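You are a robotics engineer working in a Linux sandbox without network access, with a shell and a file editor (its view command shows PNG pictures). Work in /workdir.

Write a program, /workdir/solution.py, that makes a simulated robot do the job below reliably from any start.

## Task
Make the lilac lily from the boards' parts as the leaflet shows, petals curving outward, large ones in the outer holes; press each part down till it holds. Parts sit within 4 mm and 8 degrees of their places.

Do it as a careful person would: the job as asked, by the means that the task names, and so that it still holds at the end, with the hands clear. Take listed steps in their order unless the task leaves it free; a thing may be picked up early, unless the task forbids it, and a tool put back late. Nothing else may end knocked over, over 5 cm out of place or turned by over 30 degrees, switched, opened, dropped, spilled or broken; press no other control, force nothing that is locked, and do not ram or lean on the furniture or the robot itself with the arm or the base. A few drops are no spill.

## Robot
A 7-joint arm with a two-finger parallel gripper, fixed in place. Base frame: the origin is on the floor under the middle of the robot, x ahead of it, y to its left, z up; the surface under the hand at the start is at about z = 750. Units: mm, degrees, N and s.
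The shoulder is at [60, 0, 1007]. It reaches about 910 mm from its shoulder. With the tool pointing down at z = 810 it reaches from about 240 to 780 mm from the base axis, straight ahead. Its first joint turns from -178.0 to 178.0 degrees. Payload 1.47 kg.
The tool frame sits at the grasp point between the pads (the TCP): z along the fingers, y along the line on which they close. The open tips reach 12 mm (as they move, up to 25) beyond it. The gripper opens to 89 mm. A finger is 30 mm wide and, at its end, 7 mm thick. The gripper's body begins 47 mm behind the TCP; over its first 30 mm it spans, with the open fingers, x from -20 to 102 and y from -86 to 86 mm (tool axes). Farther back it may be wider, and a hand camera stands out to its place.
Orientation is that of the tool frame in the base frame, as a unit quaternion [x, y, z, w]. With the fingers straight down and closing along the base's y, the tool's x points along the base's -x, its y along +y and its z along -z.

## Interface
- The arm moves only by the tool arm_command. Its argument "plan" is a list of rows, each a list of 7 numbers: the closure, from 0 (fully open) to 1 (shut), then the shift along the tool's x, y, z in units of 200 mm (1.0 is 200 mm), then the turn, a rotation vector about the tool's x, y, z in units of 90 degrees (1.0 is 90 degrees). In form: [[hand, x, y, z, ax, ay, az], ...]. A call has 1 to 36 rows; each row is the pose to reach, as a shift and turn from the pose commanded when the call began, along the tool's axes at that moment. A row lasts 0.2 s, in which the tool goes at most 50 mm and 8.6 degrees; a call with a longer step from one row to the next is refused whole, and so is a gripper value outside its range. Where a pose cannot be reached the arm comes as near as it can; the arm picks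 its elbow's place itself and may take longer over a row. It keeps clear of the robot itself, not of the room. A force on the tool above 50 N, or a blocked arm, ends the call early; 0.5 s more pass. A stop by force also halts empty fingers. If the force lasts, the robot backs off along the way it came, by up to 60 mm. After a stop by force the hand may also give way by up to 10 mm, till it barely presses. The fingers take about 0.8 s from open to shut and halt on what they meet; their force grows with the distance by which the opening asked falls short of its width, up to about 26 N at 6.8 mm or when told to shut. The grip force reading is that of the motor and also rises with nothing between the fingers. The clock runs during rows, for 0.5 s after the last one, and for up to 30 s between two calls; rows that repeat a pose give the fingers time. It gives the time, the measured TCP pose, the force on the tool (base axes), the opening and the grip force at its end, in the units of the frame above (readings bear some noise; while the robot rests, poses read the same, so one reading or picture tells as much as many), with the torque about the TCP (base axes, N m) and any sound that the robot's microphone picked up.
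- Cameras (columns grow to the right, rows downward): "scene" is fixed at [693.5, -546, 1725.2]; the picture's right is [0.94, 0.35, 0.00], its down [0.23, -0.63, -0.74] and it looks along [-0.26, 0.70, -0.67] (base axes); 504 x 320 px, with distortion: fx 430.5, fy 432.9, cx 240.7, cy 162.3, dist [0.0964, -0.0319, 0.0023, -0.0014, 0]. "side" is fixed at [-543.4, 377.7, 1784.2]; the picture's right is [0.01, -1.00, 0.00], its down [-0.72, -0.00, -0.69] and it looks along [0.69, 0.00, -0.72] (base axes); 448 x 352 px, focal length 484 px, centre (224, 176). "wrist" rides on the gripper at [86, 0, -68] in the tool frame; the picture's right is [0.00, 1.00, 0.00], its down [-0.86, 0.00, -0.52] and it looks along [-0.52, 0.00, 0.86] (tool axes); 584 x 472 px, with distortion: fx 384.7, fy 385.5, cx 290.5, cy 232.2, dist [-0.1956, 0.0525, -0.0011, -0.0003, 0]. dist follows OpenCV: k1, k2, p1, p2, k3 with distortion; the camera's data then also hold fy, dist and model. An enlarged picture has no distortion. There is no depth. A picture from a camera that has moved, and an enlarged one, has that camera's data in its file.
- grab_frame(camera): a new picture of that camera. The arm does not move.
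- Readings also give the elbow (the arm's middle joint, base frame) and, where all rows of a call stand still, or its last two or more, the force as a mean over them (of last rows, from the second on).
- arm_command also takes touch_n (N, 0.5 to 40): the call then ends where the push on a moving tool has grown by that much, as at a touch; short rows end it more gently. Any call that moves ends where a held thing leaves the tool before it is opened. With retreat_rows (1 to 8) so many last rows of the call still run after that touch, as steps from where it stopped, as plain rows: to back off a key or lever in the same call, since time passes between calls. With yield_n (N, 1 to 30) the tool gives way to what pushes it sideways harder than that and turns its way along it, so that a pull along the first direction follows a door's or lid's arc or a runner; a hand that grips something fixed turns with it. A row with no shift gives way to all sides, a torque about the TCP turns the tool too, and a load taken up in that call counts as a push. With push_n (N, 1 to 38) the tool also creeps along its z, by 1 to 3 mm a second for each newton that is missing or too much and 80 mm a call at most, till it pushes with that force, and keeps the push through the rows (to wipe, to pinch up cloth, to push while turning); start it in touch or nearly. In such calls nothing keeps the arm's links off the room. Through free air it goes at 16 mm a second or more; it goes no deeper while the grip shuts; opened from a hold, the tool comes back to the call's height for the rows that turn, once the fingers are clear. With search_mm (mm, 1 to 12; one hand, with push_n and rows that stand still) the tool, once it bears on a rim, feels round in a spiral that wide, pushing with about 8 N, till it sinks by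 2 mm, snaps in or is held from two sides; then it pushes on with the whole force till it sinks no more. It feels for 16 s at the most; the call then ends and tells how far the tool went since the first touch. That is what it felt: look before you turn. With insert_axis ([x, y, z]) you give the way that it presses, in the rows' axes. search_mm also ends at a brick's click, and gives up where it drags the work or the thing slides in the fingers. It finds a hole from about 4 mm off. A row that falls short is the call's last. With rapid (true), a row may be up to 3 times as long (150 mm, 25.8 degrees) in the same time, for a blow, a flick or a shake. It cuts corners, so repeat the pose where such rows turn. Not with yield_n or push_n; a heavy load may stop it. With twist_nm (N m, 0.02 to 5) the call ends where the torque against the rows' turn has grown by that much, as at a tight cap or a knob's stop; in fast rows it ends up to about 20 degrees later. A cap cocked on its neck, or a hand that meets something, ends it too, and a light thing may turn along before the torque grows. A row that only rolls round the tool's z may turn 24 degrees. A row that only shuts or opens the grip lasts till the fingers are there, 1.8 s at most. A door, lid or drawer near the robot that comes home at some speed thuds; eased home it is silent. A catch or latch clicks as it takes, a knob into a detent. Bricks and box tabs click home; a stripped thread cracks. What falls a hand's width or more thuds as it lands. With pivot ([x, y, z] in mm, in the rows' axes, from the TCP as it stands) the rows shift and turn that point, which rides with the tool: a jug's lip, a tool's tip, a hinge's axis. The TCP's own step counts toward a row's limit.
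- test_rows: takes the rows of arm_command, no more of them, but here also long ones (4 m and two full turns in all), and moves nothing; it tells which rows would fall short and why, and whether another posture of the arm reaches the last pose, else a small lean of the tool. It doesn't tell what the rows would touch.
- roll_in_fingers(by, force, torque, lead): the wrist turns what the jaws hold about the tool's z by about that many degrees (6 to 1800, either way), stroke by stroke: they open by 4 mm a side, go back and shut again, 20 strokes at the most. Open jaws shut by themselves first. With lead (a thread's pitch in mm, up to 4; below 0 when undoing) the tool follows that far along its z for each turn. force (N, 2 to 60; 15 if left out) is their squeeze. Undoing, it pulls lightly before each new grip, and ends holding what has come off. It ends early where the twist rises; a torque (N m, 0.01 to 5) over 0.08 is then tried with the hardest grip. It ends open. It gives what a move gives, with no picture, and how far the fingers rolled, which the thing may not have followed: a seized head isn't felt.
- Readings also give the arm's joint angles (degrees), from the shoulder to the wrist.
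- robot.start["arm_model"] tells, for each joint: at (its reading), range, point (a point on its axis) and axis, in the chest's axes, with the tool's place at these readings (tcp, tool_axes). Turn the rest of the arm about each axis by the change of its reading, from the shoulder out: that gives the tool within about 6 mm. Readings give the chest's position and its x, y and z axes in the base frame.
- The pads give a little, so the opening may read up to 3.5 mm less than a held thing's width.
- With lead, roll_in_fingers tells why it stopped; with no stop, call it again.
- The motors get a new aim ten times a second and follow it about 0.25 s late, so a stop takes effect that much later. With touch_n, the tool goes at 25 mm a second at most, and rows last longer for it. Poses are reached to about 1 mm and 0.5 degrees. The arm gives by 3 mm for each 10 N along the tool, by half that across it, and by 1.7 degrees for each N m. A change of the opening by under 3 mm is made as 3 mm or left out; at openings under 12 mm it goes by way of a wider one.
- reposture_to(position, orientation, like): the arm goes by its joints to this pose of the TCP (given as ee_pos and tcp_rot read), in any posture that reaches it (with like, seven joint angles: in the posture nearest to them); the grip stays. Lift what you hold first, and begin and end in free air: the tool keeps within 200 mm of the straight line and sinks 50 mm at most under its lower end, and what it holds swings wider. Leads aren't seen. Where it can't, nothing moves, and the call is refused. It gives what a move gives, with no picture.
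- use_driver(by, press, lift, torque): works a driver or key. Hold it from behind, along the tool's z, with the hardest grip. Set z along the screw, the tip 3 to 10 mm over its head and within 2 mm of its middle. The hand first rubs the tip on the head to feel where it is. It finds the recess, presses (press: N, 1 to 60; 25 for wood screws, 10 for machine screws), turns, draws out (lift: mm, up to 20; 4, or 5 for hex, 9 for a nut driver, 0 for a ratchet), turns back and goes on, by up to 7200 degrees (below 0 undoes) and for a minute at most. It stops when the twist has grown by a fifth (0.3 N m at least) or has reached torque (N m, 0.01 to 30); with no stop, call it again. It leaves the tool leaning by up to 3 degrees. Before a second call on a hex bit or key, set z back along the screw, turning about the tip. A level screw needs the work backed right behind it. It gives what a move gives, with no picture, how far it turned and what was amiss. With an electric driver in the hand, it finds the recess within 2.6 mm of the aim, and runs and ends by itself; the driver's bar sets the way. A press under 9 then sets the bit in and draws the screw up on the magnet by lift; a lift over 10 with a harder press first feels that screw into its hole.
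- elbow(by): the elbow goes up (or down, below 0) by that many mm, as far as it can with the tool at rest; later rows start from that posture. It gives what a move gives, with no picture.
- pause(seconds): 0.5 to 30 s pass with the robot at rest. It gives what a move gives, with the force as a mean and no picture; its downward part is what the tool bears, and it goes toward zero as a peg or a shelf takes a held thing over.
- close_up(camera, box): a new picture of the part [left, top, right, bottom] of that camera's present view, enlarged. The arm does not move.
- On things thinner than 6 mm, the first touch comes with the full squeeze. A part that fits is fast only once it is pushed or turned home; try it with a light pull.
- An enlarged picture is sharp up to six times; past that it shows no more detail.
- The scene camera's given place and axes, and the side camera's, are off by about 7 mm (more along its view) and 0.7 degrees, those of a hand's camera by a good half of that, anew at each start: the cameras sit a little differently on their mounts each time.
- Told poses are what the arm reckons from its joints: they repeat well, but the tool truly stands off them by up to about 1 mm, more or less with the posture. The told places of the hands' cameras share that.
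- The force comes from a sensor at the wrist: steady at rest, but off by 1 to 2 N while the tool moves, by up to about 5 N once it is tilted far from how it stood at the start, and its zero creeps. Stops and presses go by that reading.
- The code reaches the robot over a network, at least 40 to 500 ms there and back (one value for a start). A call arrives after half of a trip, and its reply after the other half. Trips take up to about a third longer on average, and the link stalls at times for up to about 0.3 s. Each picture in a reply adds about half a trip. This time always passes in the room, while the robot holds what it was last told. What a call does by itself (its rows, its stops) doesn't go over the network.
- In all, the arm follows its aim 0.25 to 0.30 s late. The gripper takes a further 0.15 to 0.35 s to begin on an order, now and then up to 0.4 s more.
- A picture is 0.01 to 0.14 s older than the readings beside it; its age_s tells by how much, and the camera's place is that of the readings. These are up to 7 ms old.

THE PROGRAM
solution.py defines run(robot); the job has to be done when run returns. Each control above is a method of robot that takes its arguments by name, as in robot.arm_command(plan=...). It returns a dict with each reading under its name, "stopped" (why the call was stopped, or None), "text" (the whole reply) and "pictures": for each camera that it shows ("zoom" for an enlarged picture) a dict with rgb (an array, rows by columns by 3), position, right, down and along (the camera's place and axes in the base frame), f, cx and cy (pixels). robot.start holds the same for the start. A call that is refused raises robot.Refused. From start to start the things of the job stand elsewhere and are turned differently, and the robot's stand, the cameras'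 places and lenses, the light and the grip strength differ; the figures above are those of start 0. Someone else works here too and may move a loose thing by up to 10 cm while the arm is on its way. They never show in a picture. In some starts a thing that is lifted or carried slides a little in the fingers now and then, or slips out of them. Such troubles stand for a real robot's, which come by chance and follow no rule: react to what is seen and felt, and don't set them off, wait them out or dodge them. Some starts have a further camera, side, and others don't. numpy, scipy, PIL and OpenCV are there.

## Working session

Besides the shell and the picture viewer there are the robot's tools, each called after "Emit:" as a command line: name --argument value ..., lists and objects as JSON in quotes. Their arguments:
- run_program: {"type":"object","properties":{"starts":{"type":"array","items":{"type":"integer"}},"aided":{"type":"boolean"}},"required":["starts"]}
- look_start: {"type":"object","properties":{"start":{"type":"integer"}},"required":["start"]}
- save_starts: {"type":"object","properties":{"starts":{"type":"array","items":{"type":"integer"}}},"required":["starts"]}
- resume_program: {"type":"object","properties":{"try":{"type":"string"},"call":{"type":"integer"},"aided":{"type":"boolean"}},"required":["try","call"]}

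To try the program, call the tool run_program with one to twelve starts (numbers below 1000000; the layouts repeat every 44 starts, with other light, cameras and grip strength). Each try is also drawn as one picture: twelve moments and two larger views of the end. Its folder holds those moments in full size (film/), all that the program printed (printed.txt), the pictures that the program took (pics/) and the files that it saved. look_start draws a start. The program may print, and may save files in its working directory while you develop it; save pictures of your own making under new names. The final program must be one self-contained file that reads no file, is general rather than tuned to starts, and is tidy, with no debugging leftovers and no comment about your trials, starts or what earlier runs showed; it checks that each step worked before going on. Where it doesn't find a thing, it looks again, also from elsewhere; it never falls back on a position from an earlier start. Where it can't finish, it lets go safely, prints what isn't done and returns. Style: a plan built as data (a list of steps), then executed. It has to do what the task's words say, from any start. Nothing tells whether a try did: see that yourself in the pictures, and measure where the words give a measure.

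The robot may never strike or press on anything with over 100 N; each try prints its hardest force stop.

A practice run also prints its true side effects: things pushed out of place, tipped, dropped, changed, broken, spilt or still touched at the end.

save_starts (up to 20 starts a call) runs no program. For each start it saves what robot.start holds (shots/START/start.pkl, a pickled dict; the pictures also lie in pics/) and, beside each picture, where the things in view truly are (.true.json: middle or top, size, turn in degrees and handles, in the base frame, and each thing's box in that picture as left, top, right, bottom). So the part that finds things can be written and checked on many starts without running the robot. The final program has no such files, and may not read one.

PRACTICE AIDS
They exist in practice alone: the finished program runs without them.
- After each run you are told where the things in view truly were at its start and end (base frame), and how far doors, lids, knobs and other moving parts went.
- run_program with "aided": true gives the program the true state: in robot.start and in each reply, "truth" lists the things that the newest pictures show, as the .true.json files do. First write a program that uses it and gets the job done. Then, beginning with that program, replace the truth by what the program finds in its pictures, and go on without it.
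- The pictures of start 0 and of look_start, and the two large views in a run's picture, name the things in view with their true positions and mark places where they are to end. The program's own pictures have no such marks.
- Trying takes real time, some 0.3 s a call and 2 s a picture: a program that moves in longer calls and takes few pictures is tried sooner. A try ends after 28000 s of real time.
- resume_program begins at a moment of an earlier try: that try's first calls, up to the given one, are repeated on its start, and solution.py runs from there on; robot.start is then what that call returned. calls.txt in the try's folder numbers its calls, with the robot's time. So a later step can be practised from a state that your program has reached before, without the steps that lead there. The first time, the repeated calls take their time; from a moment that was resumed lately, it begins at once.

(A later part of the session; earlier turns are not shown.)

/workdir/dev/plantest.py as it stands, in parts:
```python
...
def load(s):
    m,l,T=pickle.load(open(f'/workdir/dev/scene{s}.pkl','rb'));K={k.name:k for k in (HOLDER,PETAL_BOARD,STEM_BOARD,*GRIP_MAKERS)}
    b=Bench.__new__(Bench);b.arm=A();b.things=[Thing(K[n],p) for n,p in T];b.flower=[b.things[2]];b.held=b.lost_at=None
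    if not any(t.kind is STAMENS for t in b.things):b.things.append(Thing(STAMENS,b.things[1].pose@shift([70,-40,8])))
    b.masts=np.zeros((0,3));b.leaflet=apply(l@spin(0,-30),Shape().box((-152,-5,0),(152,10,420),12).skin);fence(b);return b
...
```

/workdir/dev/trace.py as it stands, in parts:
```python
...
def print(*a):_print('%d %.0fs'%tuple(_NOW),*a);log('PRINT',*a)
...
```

View /workdir/view/m.png

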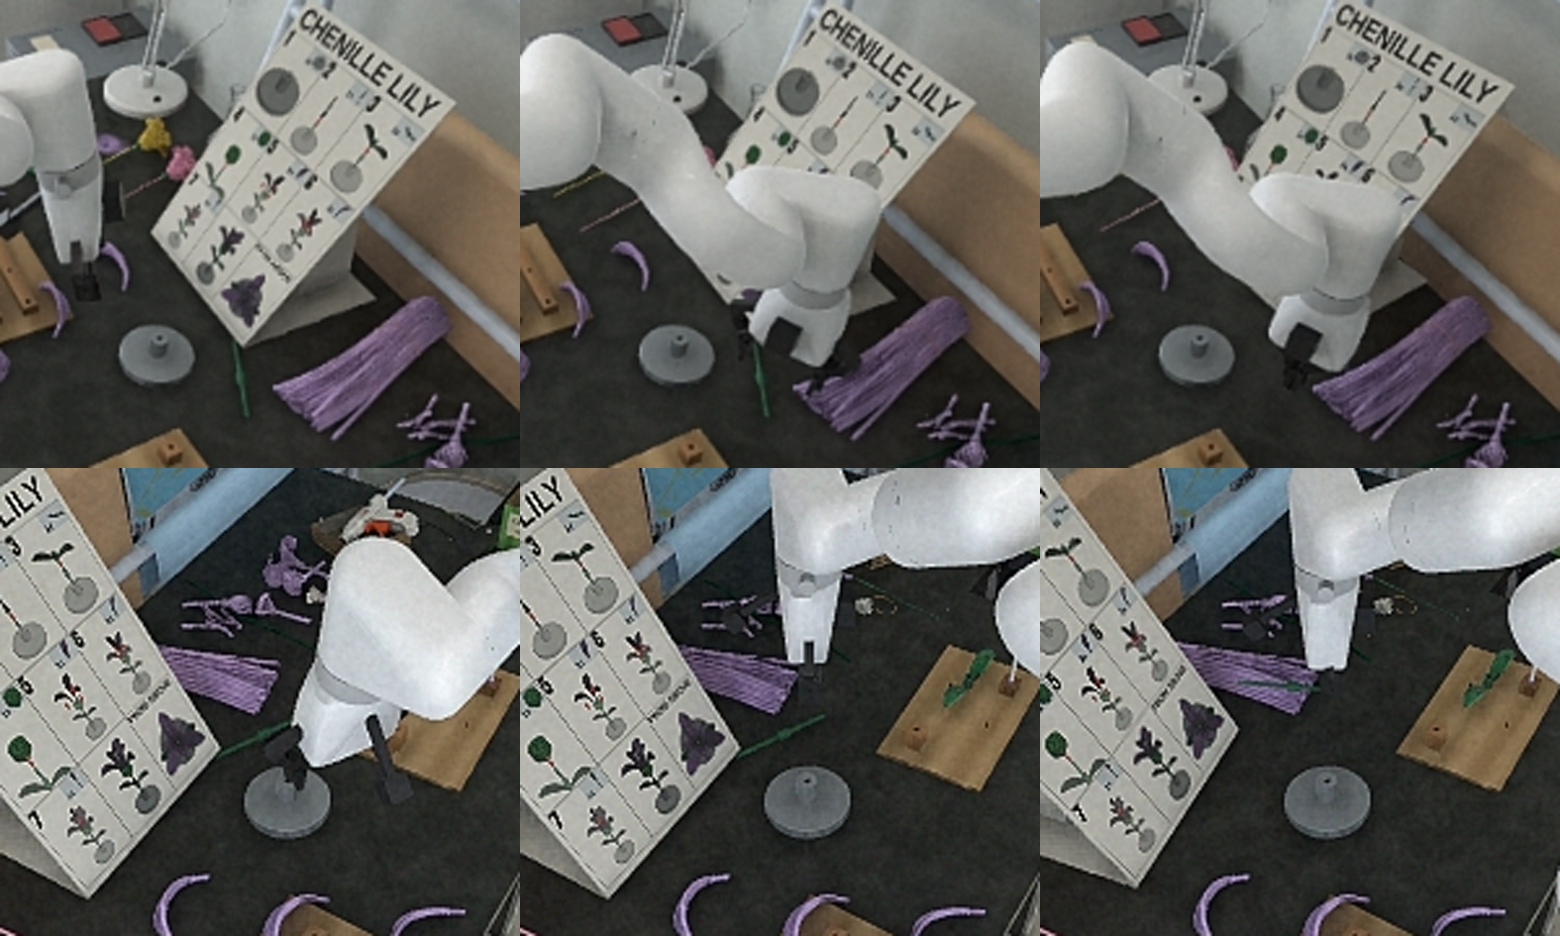

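```bash
cd /workdir && cat src/60_grips.py src/70_planner.py
```

```text
# ---------------------------------------------------------------- ways to hold the parts

# hold: the tool's pose in the part's frame. lead: the same from its foot, once it is squeezed.
# shut: the opening that is asked for. rolls: the fingers turn the part square to them as they close.
# serves: the most that it is good for.
Grip = namedtuple("Grip", "hold lead width shut rolls serves cost")
MOVE, STAND, HOME = range(3)
BLADES = {LARGE: LARGE_BLADE, SMALL: SMALL_BLADE}
FLATTEST = 0.48


def between_pads(points, tool, opening):
    """Those points, in the tool frame, that the pads would close on."""
    local = apply(inverse(tool), points)
    behind_tips = tip_depth(opening) - local[:, 2]
    return local[(abs(local[:, 0]) < 15) & (behind_tips > 0) & (behind_tips < 38)]


def grips_at(kind, site, leans, depths, shut=0.0, rolls=False, serves=HOME, cost=0):
    """Grips that close along a site's y, lean from its -z and reach beyond it by the depths."""
    grips = []
    for lean, depth, flip in product(leans, depths, (0, 180)):
        tool = site @ spin(1, 180 + lean) @ spin(2, flip) @ shift((depth - tip_depth(16)) * Z)
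        across = between_pads(kind.shape.skin, tool @ shift(rolls * (19 - depth) * Z), 16)[:, 1]
        width = np.ptp(across)
        hold = tool @ shift([0, across.min() + width / 2, tip_depth(16) - tip_depth(width)])
        lead = inverse(Thing(kind, np.eye(4), hold, FLATTEST).foot) @ hold
        grips.append(Grip(hold, lead, width, shut * width, rolls, serves,
                          cost + 1.5 * (max(depths) - depth)))
    return grips


def face_site(blade, station):
    spine, normal = blade_spine(blade)
    return shift(spine[station]) @ aligning(-Y, normal[station])


def edge_site(blade, station):
    return shift(apply(face_site(blade, station), -4 * Y)) @ spin(2, 90)


def both_ways(*angles):
    return sorted({sign * angle for angle in angles for sign in (1, -1)})


def round_grips(kind, height, leans, depths, **how):
    return [grip for yaw in range(0, 180, 15) for grip in grips_at(
        kind, shift(height * Z) @ spin(2, yaw), both_ways(*leans), depths, **how)]


def petal_grips(kind, edges, reach):
    """A petal is pressed home by its edges; the pads have to reach so far over its widest place."""
    blade, grips = BLADES[kind], []
    for station in (3, 4, 5, 6, 7, 9):
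        depths = [depth for depth in range(-6, 9, 2) if depth + blade.widths[station] > 7]
        grips += grips_at(kind, face_site(blade, station), both_ways(55, 65, 75, 90, 115), depths,
                          rolls=True, serves=STAND if station < 9 else MOVE, cost=4 * abs(station - 5))
    for station in edges:
        for grip in grips_at(kind, edge_site(blade, station), range(-150, 151, 15), (2, 5, 8, 11, 14)):
            x, _, z = apply(inverse(grip.hold), edge_site(blade, 7)[:3, 3])
            cover = min(tip_depth(grip.width) - z, 19 - abs(x))
            grips.append(grip._replace(serves=HOME if cover > reach else STAND,
                                       cost=2.5 * max(0, 12 - cover)))
    return grips


def leaf_grips():
    """The leaf pair is held lightly, as its bore closes in a firm grip."""
    grips = grips_at(LEAVES, shift(10 * Z), both_ways(0, 15, 30, 45, 150, 180), (-4, -1, 2, 5), shut=0.87)
    grips = [grip for grip in grips if grip.width < 15]
    for yaw in (90, -90):
        grips += grips_at(LEAVES, spin(2, yaw) @ face_site(LEAF_BLADE, 5), both_ways(70, 90),
                          (0, 3, 6, 9), shut=0.55, rolls=True, cost=20)
    return grips


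def rough_grips(part):
    """Firm grips on any stretch of a part as it lies, to take it to where it can be gripped well."""
    shape, level, grips = part.kind.shape, frame(part.pose[:3, :3].T), []
    for point, yaw, tilt in product(shape.sample(14), range(0, 180, 30), (0, 30, -30)):
        site = shift(point) @ level @ spin(2, yaw) @ spin(0, tilt)
        for grip in grips_at(part.kind, site, both_ways(0, 25, 50), (5, 9), serves=MOVE):
            _, y, z = between_pads(shape.skin, grip.hold, grip.width).T
            contact = max(z[side * y > (side * y).max() - 1.5].min() for side in (1, -1))
            bite = tip_depth(grip.width) - contact
            if grip.width < 50 and bite > 1:
                grips.append(grip._replace(cost=20 + grip.width + 6 * max(0, 7 - bite)))
    return grips


GRIP_MAKERS = {
    STEM: lambda: (round_grips(STEM, 122, (0, 15, 30), [12])
                   + round_grips(STEM, 67, (45, 55, 65), range(-4, 9, 2), cost=15)),
    LEAVES: leaf_grips,
    CALYX: lambda: round_grips(CALYX, 28, (0, 15, 30, 45, 60, 90, 135, 180), (5, 9)),
    LARGE: lambda: petal_grips(LARGE, (4, 6, 7, 8, 9), 9),
    SMALL: lambda: petal_grips(SMALL, (5, 7, 8, 9), -2),
    STAMENS: lambda: round_grips(STAMENS, 92, (0, 15, 30, 45, 55), range(-3, 13, 3))}


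@lru_cache
def grips_of(kind):
    return GRIP_MAKERS[kind]()


# ---------------------------------------------------------------- choosing grips and seats

HOVER = 10      # the gap over a seat at which a part is lined up
LIFT = 60       # a part is lifted by this much before it is carried
APPROACH = 70   # the hand takes a last look from this far behind a grip
HANDY = 105     # a pick that costs more than this is awkward
CROWDED = 260   # within this distance the flower may be in the hand's way

# play: the fingers open at least this much wider than a part. room: the least gap around the hand.
Leeway = namedtuple("Leeway", "play room")
ROOMY, TIGHT = Leeway(8, 1.5), Leeway(4, 0.2)


class Seat(namedtuple("Seat", "base spot turn depth final cost", defaults=[0, False, 0])):
    """A place for a part on a base; the part goes on or in by `depth`."""

    @property
    def pose(self):
        base = self.base.pose
        return shift(apply(base, self.spot)) @ spin(2, heading(base[:3, 0])) @ self.turn

    @property
    def demand(self):
        return HOME if self.final else STAND if self.depth else MOVE


Pick = namedtuple("Pick", "cost part grip opening posture seat")
Placing = namedtuple("Placing", "cost seat posture")

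# Which way may be up, in a part's own frame, when it is set on the table; the handiest ways first.
# From the last of them, petals and leaves tip over onto their sides.
PETAL_RESTS = [[(1, -0.45, 0.3), (-1, -0.45, 0.3), (0, -1, 0.6)],
               [(side * x, y, z) for side in (1, -1)
                for x, y, z in ((1, 0.3, -0.1), (0.8, 0.4, 0.5), (0.5, 0.3, 0.8))]]
RESTS = {LARGE: PETAL_RESTS, SMALL: PETAL_RESTS, CALYX: [[Z], [X, Y, -X, -Y]],
         LEAVES: [[Z], [(0, 1, 0.25), (0, -1, 0.25)], [(1, 0, 0.1), (-1, 0, 0.1)]]}


def pick_pose(part, grip):
    """Where the tool goes for a grip, and how wide the part is between the fingers there."""
    tool, skin = part.pose @ grip.hold, part.skin
    if grip.rolls:
        pinched = apply(tool, between_pads(skin, tool, grip.width))
        roll = untwist(aligning(tool[:3, 1], tool[:3, 1] * [1, 1, 0]))
        tool = about(pinched[pinched[:, 2].argmin()], twist(roll / max(1, length(roll) / 50))) @ tool
    local = apply(inverse(tool), skin)
    across = np.r_[0, local[(abs(local[:, 0]) < 17) & (local[:, 2] < tip_depth(16) + 2), 1]]
    return tool @ shift((across.min() + across.max()) / 2 * Y), min(np.ptp(across), OPEN - ROOMY.play)


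def closed_opening(grip):
    return max(grip.shut, 0.7 * grip.width)


def release_opening(grip):
    return grip.width + (24 if grip.rolls else 4.5)


class Planner:
    """Finds a grip on a part and a seat for it that the arm has room and reach for."""

    def __init__(self, bench, step, part, leeway=ROOMY, in_bloom=False):
        self.bench, self.step, self.part, self.leeway = bench, step, part, leeway
        points = bench.space([part], in_bloom).points
        x, y, z = apply(inverse(part.pose), points).T
        pin = (np.hypot(x, y) < 5) & (z > 3) & (z < 19) & (part.kind is LEAVES)
        self.space, self.on_pin = Space(points[~pin]), pin.any()
        self.homeless, self.trials = set(), 0
        self.own = Space(part.kind.shape.skin)

    def destinations(self, up):
        """Lists of seats, best first, for a part that lay with `up` on top."""
        yield self.final_seats() if self.part.kind is self.step.part else []
        yield [] if self.part.kind in (LEAVES, CALYX) else self.stands()
        yield from self.rests(up)

    def rests(self, up):
        handier = True
        for ups in RESTS.get(self.part.kind, []):
            handier = handier and between(np.array(ups), up).min() > 45
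            yield sum(map(self.free_spots, ups), []) if handier else []
        yield self.free_spots(up)

    def final_seats(self):
        step, bench = self.step, self.bench
        base = bench.the(step.base)
        offset = heading(bench.the(step.facing).pose[:3, 0]) - heading(base.pose[:3, 0])
        seats = [Seat(base, spot, spin(2, offset + yaw), step.depth, True) for spot, yaw in step.places]
        taken = [thing.pose[:3, 3] for thing in bench.things
                 if thing.kind is step.part and thing is not self.part]
        return [seat for seat in seats if all(length(seat.pose[:3, 3] - at) > 12 for at in taken)]

    def stands(self):
        """The free holes of the boards."""
        seats, skin = [], self.own.points[::5]
        for base in map(self.bench.the, (STEM_BOARD, PETAL_BOARD)):
            around = self.bench.space([self.part, base])
            holes = [Seat(base, hole - 15 * Z, spin(2, yaw), 16.5)
                     for hole in base.kind.shape.holes for yaw in range(0, 360, 20)]
            seats += [seat for seat in holes if around.part_gap(apply(seat.pose, skin)) > 8]
        return seats

    def free_spots(self, up):
        """Spots on the bare table, beside and between the boards."""
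        base, turn = self.bench.the(PETAL_BOARD), aligning(up, Z) @ shift(-self.part.kind.shape.middle)
        turn = shift(-apply(turn, self.own.points)[:, 2].min() * Z) @ turn
        places = apply(self.bench.row, RESTING_SPOTS)
        beside, overhead = (self.space.tree.query(places + height * Z)[0] for height in (0, 150))
        cost = (0.1 * abs(length(places[:, :2]) - 520) - beside.clip(0, 70) - 0.4 * overhead.clip(0, 120)
                - 0.3 * length(places - self.bench.the(HOLDER).middle).clip(0, CROWDED)
                - 0.3 * RESTING_SPOTS[:, 1].clip(None, 30) + 0.03 * length(places - self.part.middle))
        spots = apply(inverse(base.pose), places)
        seats = [Seat(base, spot + drop * Z, spin(2, yaw) @ turn, cost=drop)
                 for spot in spots[cost.argsort()[:4:3]] for drop in (1, 12, 25) for yaw in range(0, 360, 45)]
        return [seat._replace(cost=seat.cost + 25 * max(0, self.foot_first(seat.pose) + 0.4))
                for seat in seats]

    def foot_first(self, pose):
        """How much a part's foot points at the robot; so laid, it is hard to grip for standing it up."""
        return unit(pose[:3, :3] @ self.part.kind.shape.middle)[:2] @ unit(pose[:2, 3])

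    @cached_property
    def rough_grips(self):
        return rough_grips(self.part)

    def best_pick(self, seats, avoid):
        """The best grip on the part for these seats, if possible unlike those to avoid."""
        if not seats:
            return None
        part, ups = self.part, np.unique(np.round([seat.turn[2, :3] for seat in seats], 3), axis=0)
        grips = [grip for grip in grips_of(part.kind) + ([] if seats[0].depth else self.rough_grips)
                 if self.suits(grip, seats[0])]
        holds, rolls = np.array([grip.hold for grip in grips]), [grip.rolls for grip in grips]
        tools = part.pose @ holds
        first, slant = between(tools[:, :3, 2], -Z), abs(tools[:, 2, 1])
        last = between(holds[:, None, :3, 2], -ups).min(1)
        hides_foot = (holds[:, :3, 0] * holds[:, :3, 3]).sum(1) > 5
        tries = sum(turn_between(holds, other.hold @ spin(2, flip)) < 12
                    for other in avoid for flip in (0, 180))
        costs = ([grip.cost for grip in grips] + 0.15 * first + (first - 48).clip(0) + 0.3 * last
                 + (last - 60).clip(0) + 25 * slant ** 2 + 25 * hides_foot * bool(seats[0].depth)
                 + 25 * tries)
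        usable = (first < 65) & (last < 100) & (slant < np.where(rolls, 0.85, 0.7)) & (tries < 4)
        self.trials = 0
        return cheapest([(costs[k], grips[k]) for k in np.flatnonzero(usable)],
                        lambda cost, grip: self.pick(cost, grip, part, seats), 4)

    def suits(self, grip, seat):
        clamps_pin = self.on_pin and grip.shut < 0.8 * grip.width
        return grip.serves >= seat.demand and not clamps_pin

    def pick(self, cost, grip, part, seats):
        if id(grip) in self.homeless if seats[0].final else self.trials > 600:
            return None
        space, (tool, width), (play, least) = self.space, pick_pose(part, grip), self.leeway
        opening, shut, joints = width + play, closed_opening(grip), self.bench.arm.joints
        if min(hand_height(tool, opening), hand_height(tool, shut)) < 1.5:
            return None
        room = space.hand_gap(tool, opening, APPROACH, closing=part.kind is not LEAVES)
        if (room < least or space.hand_gap(tool, shut) < least
                or self.own.hand_gap(inverse(part.pose) @ tool, opening) < least):
            return None
        posture = space.posture(tool @ shift(-APPROACH * Z), joints, [tool, shift(LIFT * Z) @ tool])
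        if posture is None:
            return None
        placing = self.best_placing(seats, grip, posture, 2)
        if not placing:
            self.homeless.update([id(grip)] * seats[0].final)
            return None
        if not any(space.route(posture, q, NARROW) for q in (tucked(posture), joints)):
            self.trials += 50
            return None
        cost += (2 * max(0, 4 - room) + 0.3 * awkwardness(posture) + 0.02 * abs(posture - joints).max()
                 + placing.cost)
        wider = min(OPEN, opening + 6)
        has_room = space.hand_gap(tool, wider, APPROACH) >= min(room, 4) and hand_height(tool, wider) > 1
        return Pick(cost, part, grip, wider if has_room else opening, posture, placing.seat)

    def best_placing(self, seats, grip, posture, patience=14):
        options, start = [], forward(posture)[0]
        for seat in seats:
            tool = seat.pose @ grip.lead
            backward = -tool[:2, 2] @ unit(tool[:2, 3])
            if self.suits(grip, seat) and (seat.depth or abs(tool[2, 1]) < 0.85):
                brink = self.bench.brink(apply(seat.pose, self.part.kind.shape.middle))
                options.append((15 * max(0, backward + 0.3) + 0.02 * turn_between(tool, start) + 0.1 * brink
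                                + 0.015 * length((tool - start)[:3, 3]) + seat.cost, seat, tool))
        return cheapest(options, lambda *option: self.placing(*option, grip, posture), patience)

    def placing(self, cost, seat, tool, grip, near):
        """As they let go of a small petal, the fingers may brush the large ones."""
        space, hover = self.space, shift((seat.depth + HOVER) * Z)
        opening = release_opening(grip) - 5.5 * (seat.final and self.part.kind is SMALL)
        height, least = hand_height(tool, opening), self.leeway.room
        if height < least or not len(postures(hover @ tool)):
            return None
        self.trials += 1
        room = space.hand_gap(tool, opening, APPROACH)
        if (room < least or space.hand_gap(hover @ tool, grip.width) < least
                or space.posture(hover @ tool, near, [tool]) is None):
            return None
        cost += 4 * max(0, 6 - room) + 0.8 * max(0, 25 - height) * bool(seat.depth)
        back = max(space.way_out(tool, opening), self.own.way_out(grip.lead, opening))
        skin, inward = apply(hover @ seat.pose, self.own.points[::4]), -unit(tool[:3, 3] * [1, 1, 0])
        for entry in (20 * Z, 45 * Z, 20 * Z + 60 * inward, 20 * Z + 70 * seat.pose[:3, 1],
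                      75 * Z + 60 * inward, 80 * Z):
            way = np.linspace(0.2, 1, 9)[:, None, None] * entry + skin
            start = shift(entry) @ hover @ tool
            if (space.part_room(way[-1]) < 15 or space.hand_room(start, grip.width) < 15
                    or space.part_room(way.reshape(-1, 3)) < 2):
                continue
            posture = space.posture(start, near, [hover @ tool, tool, tool @ shift(-back * Z)])
            if posture is not None:
                foot = apply(hover @ seat.pose, 15 * Z) + entry
                blind = sum(arm_hides(posture, foot, camera.told[:3, 3]) for camera in self.bench.fixed)
                cost += 0.3 * awkwardness(posture) + 0.02 * abs(posture - near).max()
                return Placing(cost + 3 * blind ** 2 * bool(seat.depth), seat, posture)
        return None
```

```bash
cd /workdir && cmp solution.py runs/054_start453370/solution.py && echo "solution.py is the tested file"; grep -n -i -E "open\(|pickle|imwrite|truth|debug|TODO|start [0-9]|print\(" solution.py; tail -62 solution.py; python - <<'E'
import cv2,glob,numpy as np,json
t=[]
for f in sorted(glob.glob('runs/054_*/film.png')):
    im=cv2.imread(f)[600:1000,712:1208].copy()
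    cv2.putText(im,f.split('start')[1].split('/')[0],(5,390),0,0.7,(255,255,255),2); t.append(im)
cv2.imwrite('view/m.png',np.vstack([np.hstack(t[i:i+4]) for i in (0,4,8)]))
for s in [311204, 528713, 640157, 274930, 903418, 157662, 719085, 386541, 842279, 61833, 995106, 453370]:
    seen={}
    for f in glob.glob(f'shots/{s%44}/pics/*.true.json'):
        d=json.load(open(f)); d=d if isinstance(d,list) else d.get('things',d)
        for x in d:
            if isinstance(x,dict) and ('board' in x['name'] or 'leaflet' in x['name']): seen[x['name']]=(np.round(x.get('centre',[0])).tolist(),x.get('yaw'))
    print(s,s%44,seen)
E
```

```text
solution.py is the tested file
1813:                print(f"making room: {setback}")
1836:                print(f"{step.part.name}: {setback}")
2174:        print(trouble)
2177:        print("Not done:", ", ".join(step.part.name for step in outstanding(bench)))
2179:        print("The lily is complete.")
        """Lays down what is still held, and takes the hand clear."""
        bench, arm = self.bench, self.arm
        if bench.held:
            self.placings = []
            self.limit_grip(MOVE)
            with suppress(Setback, Stuck):
                self.put_down(step)
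        if bench.held:
            self.set_down()
            self.let_go()
        bench.reaches(tucked(arm.joints))


# ---------------------------------------------------------------- the plan

# A part goes on a base, in one of the places (spot on the base, turn from the thing it is facing),
# goes on or in by depth, and is pressed with so many newtons till it snaps; with 0, it slides home.
Step = namedtuple("Step", "part base facing places depth press")


def any_turn(height, every=15):
    return [(height * Z, yaw) for yaw in range(0, 360, every)]


def curving_outward(radius, first):
    return [(spot, heading(spot) - 90) for spot in ring(radius, first, 20.5)]


PLAN = [Step(STEM, HOLDER, HOLDER, any_turn(20), 30, 22),
        Step(LEAVES, STEM, STEM, any_turn(75), 65, 0),
        Step(CALYX, STEM, LEAVES, any_turn(126, 60), 14, 26),
        *[Step(LARGE, CALYX, CALYX, curving_outward(16.5, 90), 17.5, 16)] * 3,
        *[Step(SMALL, CALYX, CALYX, curving_outward(10.5, 30), 17.5, 16)] * 3,
        Step(STAMENS, CALYX, CALYX, any_turn(20.5), 17.5, 16)]


def outstanding(bench):
    """The steps whose parts are not in the flower."""
    built = [thing.kind for thing in bench.flower]
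    return [step for k, step in enumerate(PLAN) if PLAN[:k + 1].count(step) > built.count(step.part)]


def run(robot):
    bench = Bench(robot, [step.part for step in PLAN])
    florist, step = Florist(bench), PLAN[0]
    try:
        bench.take_stock()
        florist.make_room(step)
        for _ in range(25):
            step = outstanding(bench)[0]
            florist.carry_out(step)
            if bench.needs_review() or not outstanding(bench):
                bench.review()
            if not outstanding(bench):
                break
    except (Setback, Stuck, robot.Refused) as trouble:
        print(trouble)
    florist.withdraw(step)
    if outstanding(bench):
        print("Not done:", ", ".join(step.part.name for step in outstanding(bench)))
    else:
        print("The lily is complete.")
311204 36 {}
528713 9 {'petal board': ([398.0, 6.0, 763.0], -85.0), 'lily leaflet': ([701.0, -112.0, 926.0], -89.0)}
640157 1 {'petal board': ([279.0, 407.0, 763.0], -45.0)}
274930 18 {'petal board': ([312.0, 374.0, 763.0], -52.0)}
903418 10 {'stem board': ([439.0, -246.0, 768.0], -87.0), 'lily leaflet': ([773.0, 98.0, 926.0], -88.0)}
157662 10 {'stem board': ([439.0, -246.0, 768.0], -87.0), 'lily leaflet': ([773.0, 98.0, 926.0], -88.0)}
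719085 37 {}
386541 1 {'petal board': ([279.0, 407.0, 763.0], -45.0)}
842279 31 {}
61833 13 {'stem board': ([656.0, 52.0, 768.0], -40.0)}
995106 2 {'stem board': ([546.0, 114.0, 768.0], -48.0), 'lily leaflet': ([552.0, 629.0, 926.0], -44.0), 'petal board': ([220.0, 418.0, 763.0], -37.0)}
453370 38 {}
```

View /workdir/view/m.png

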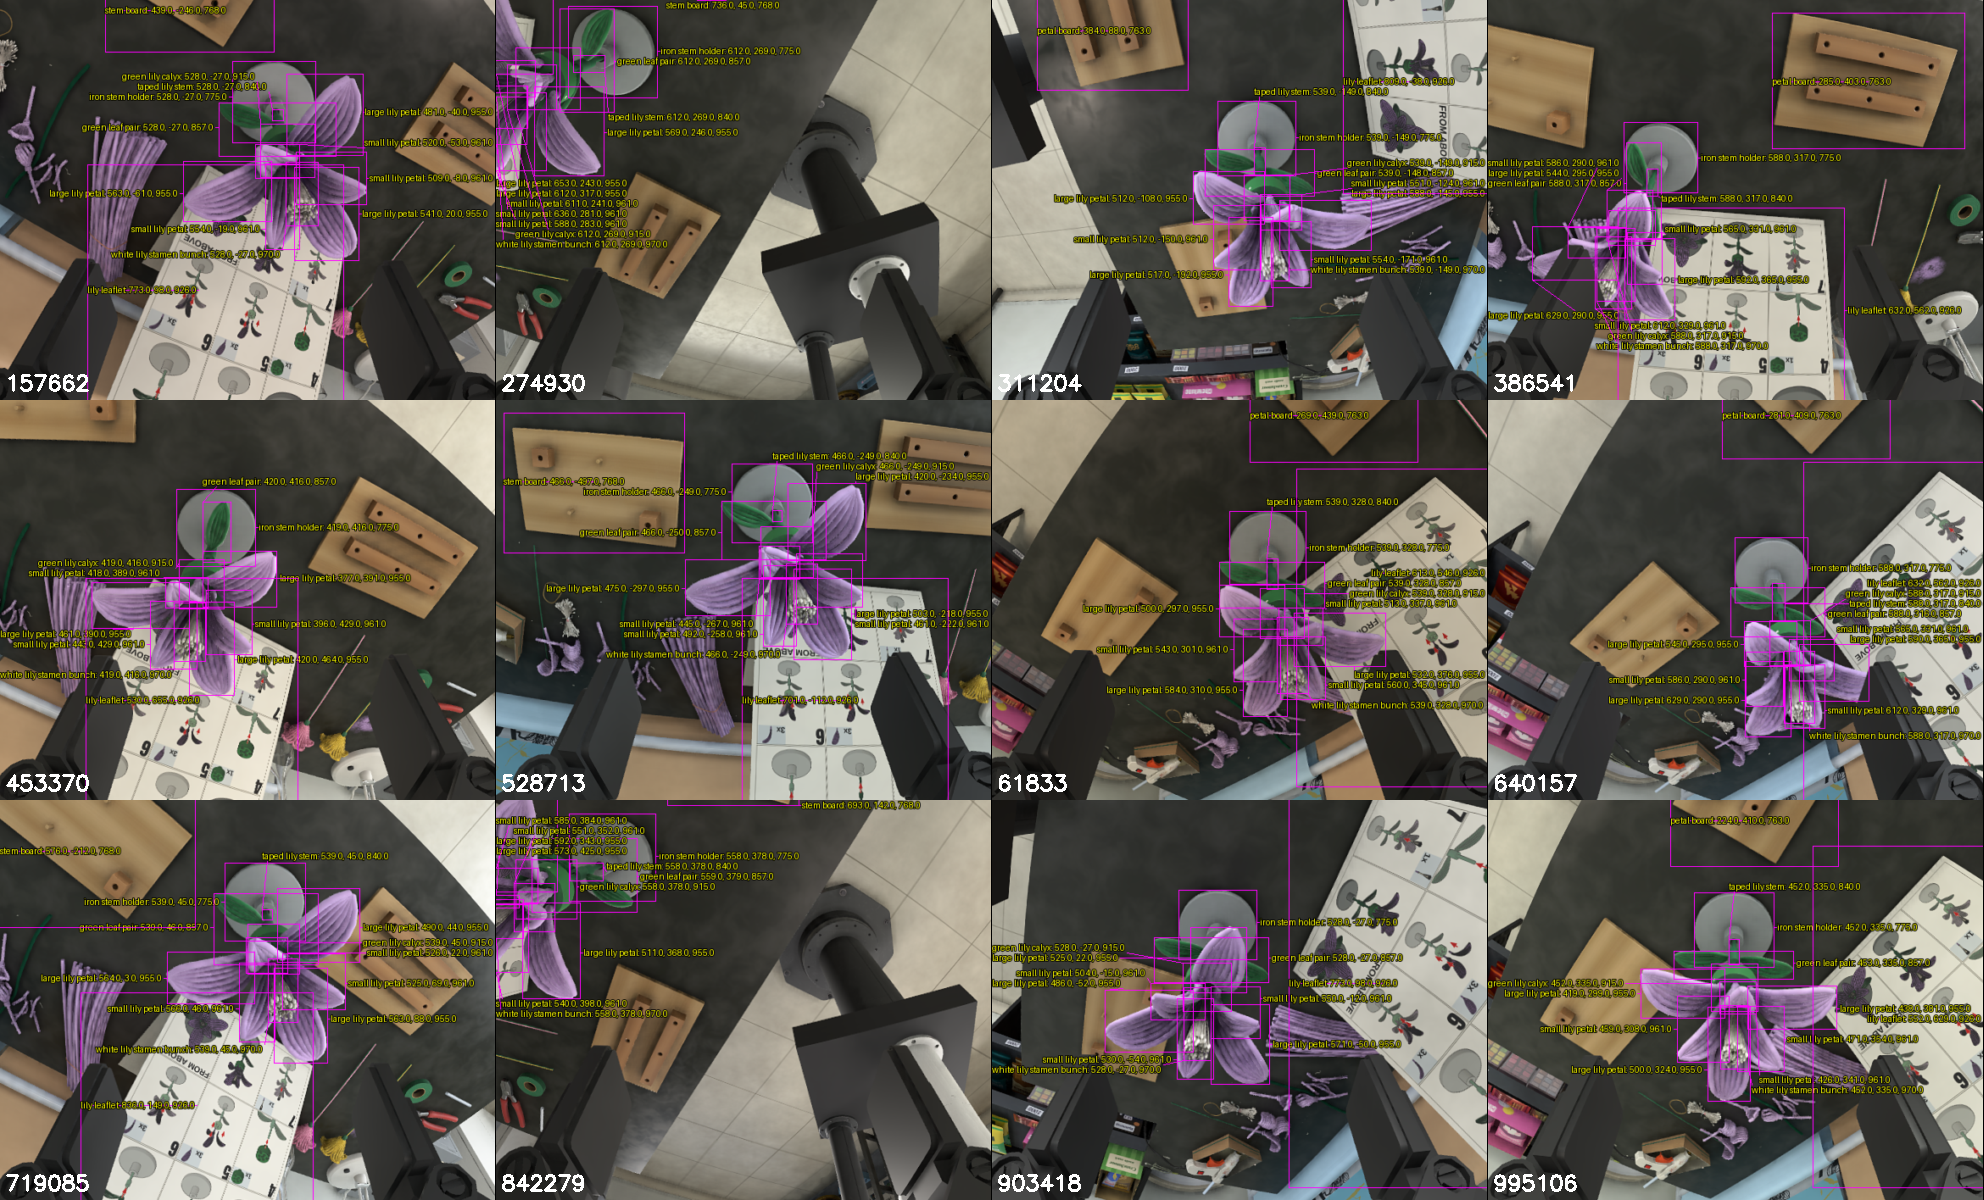

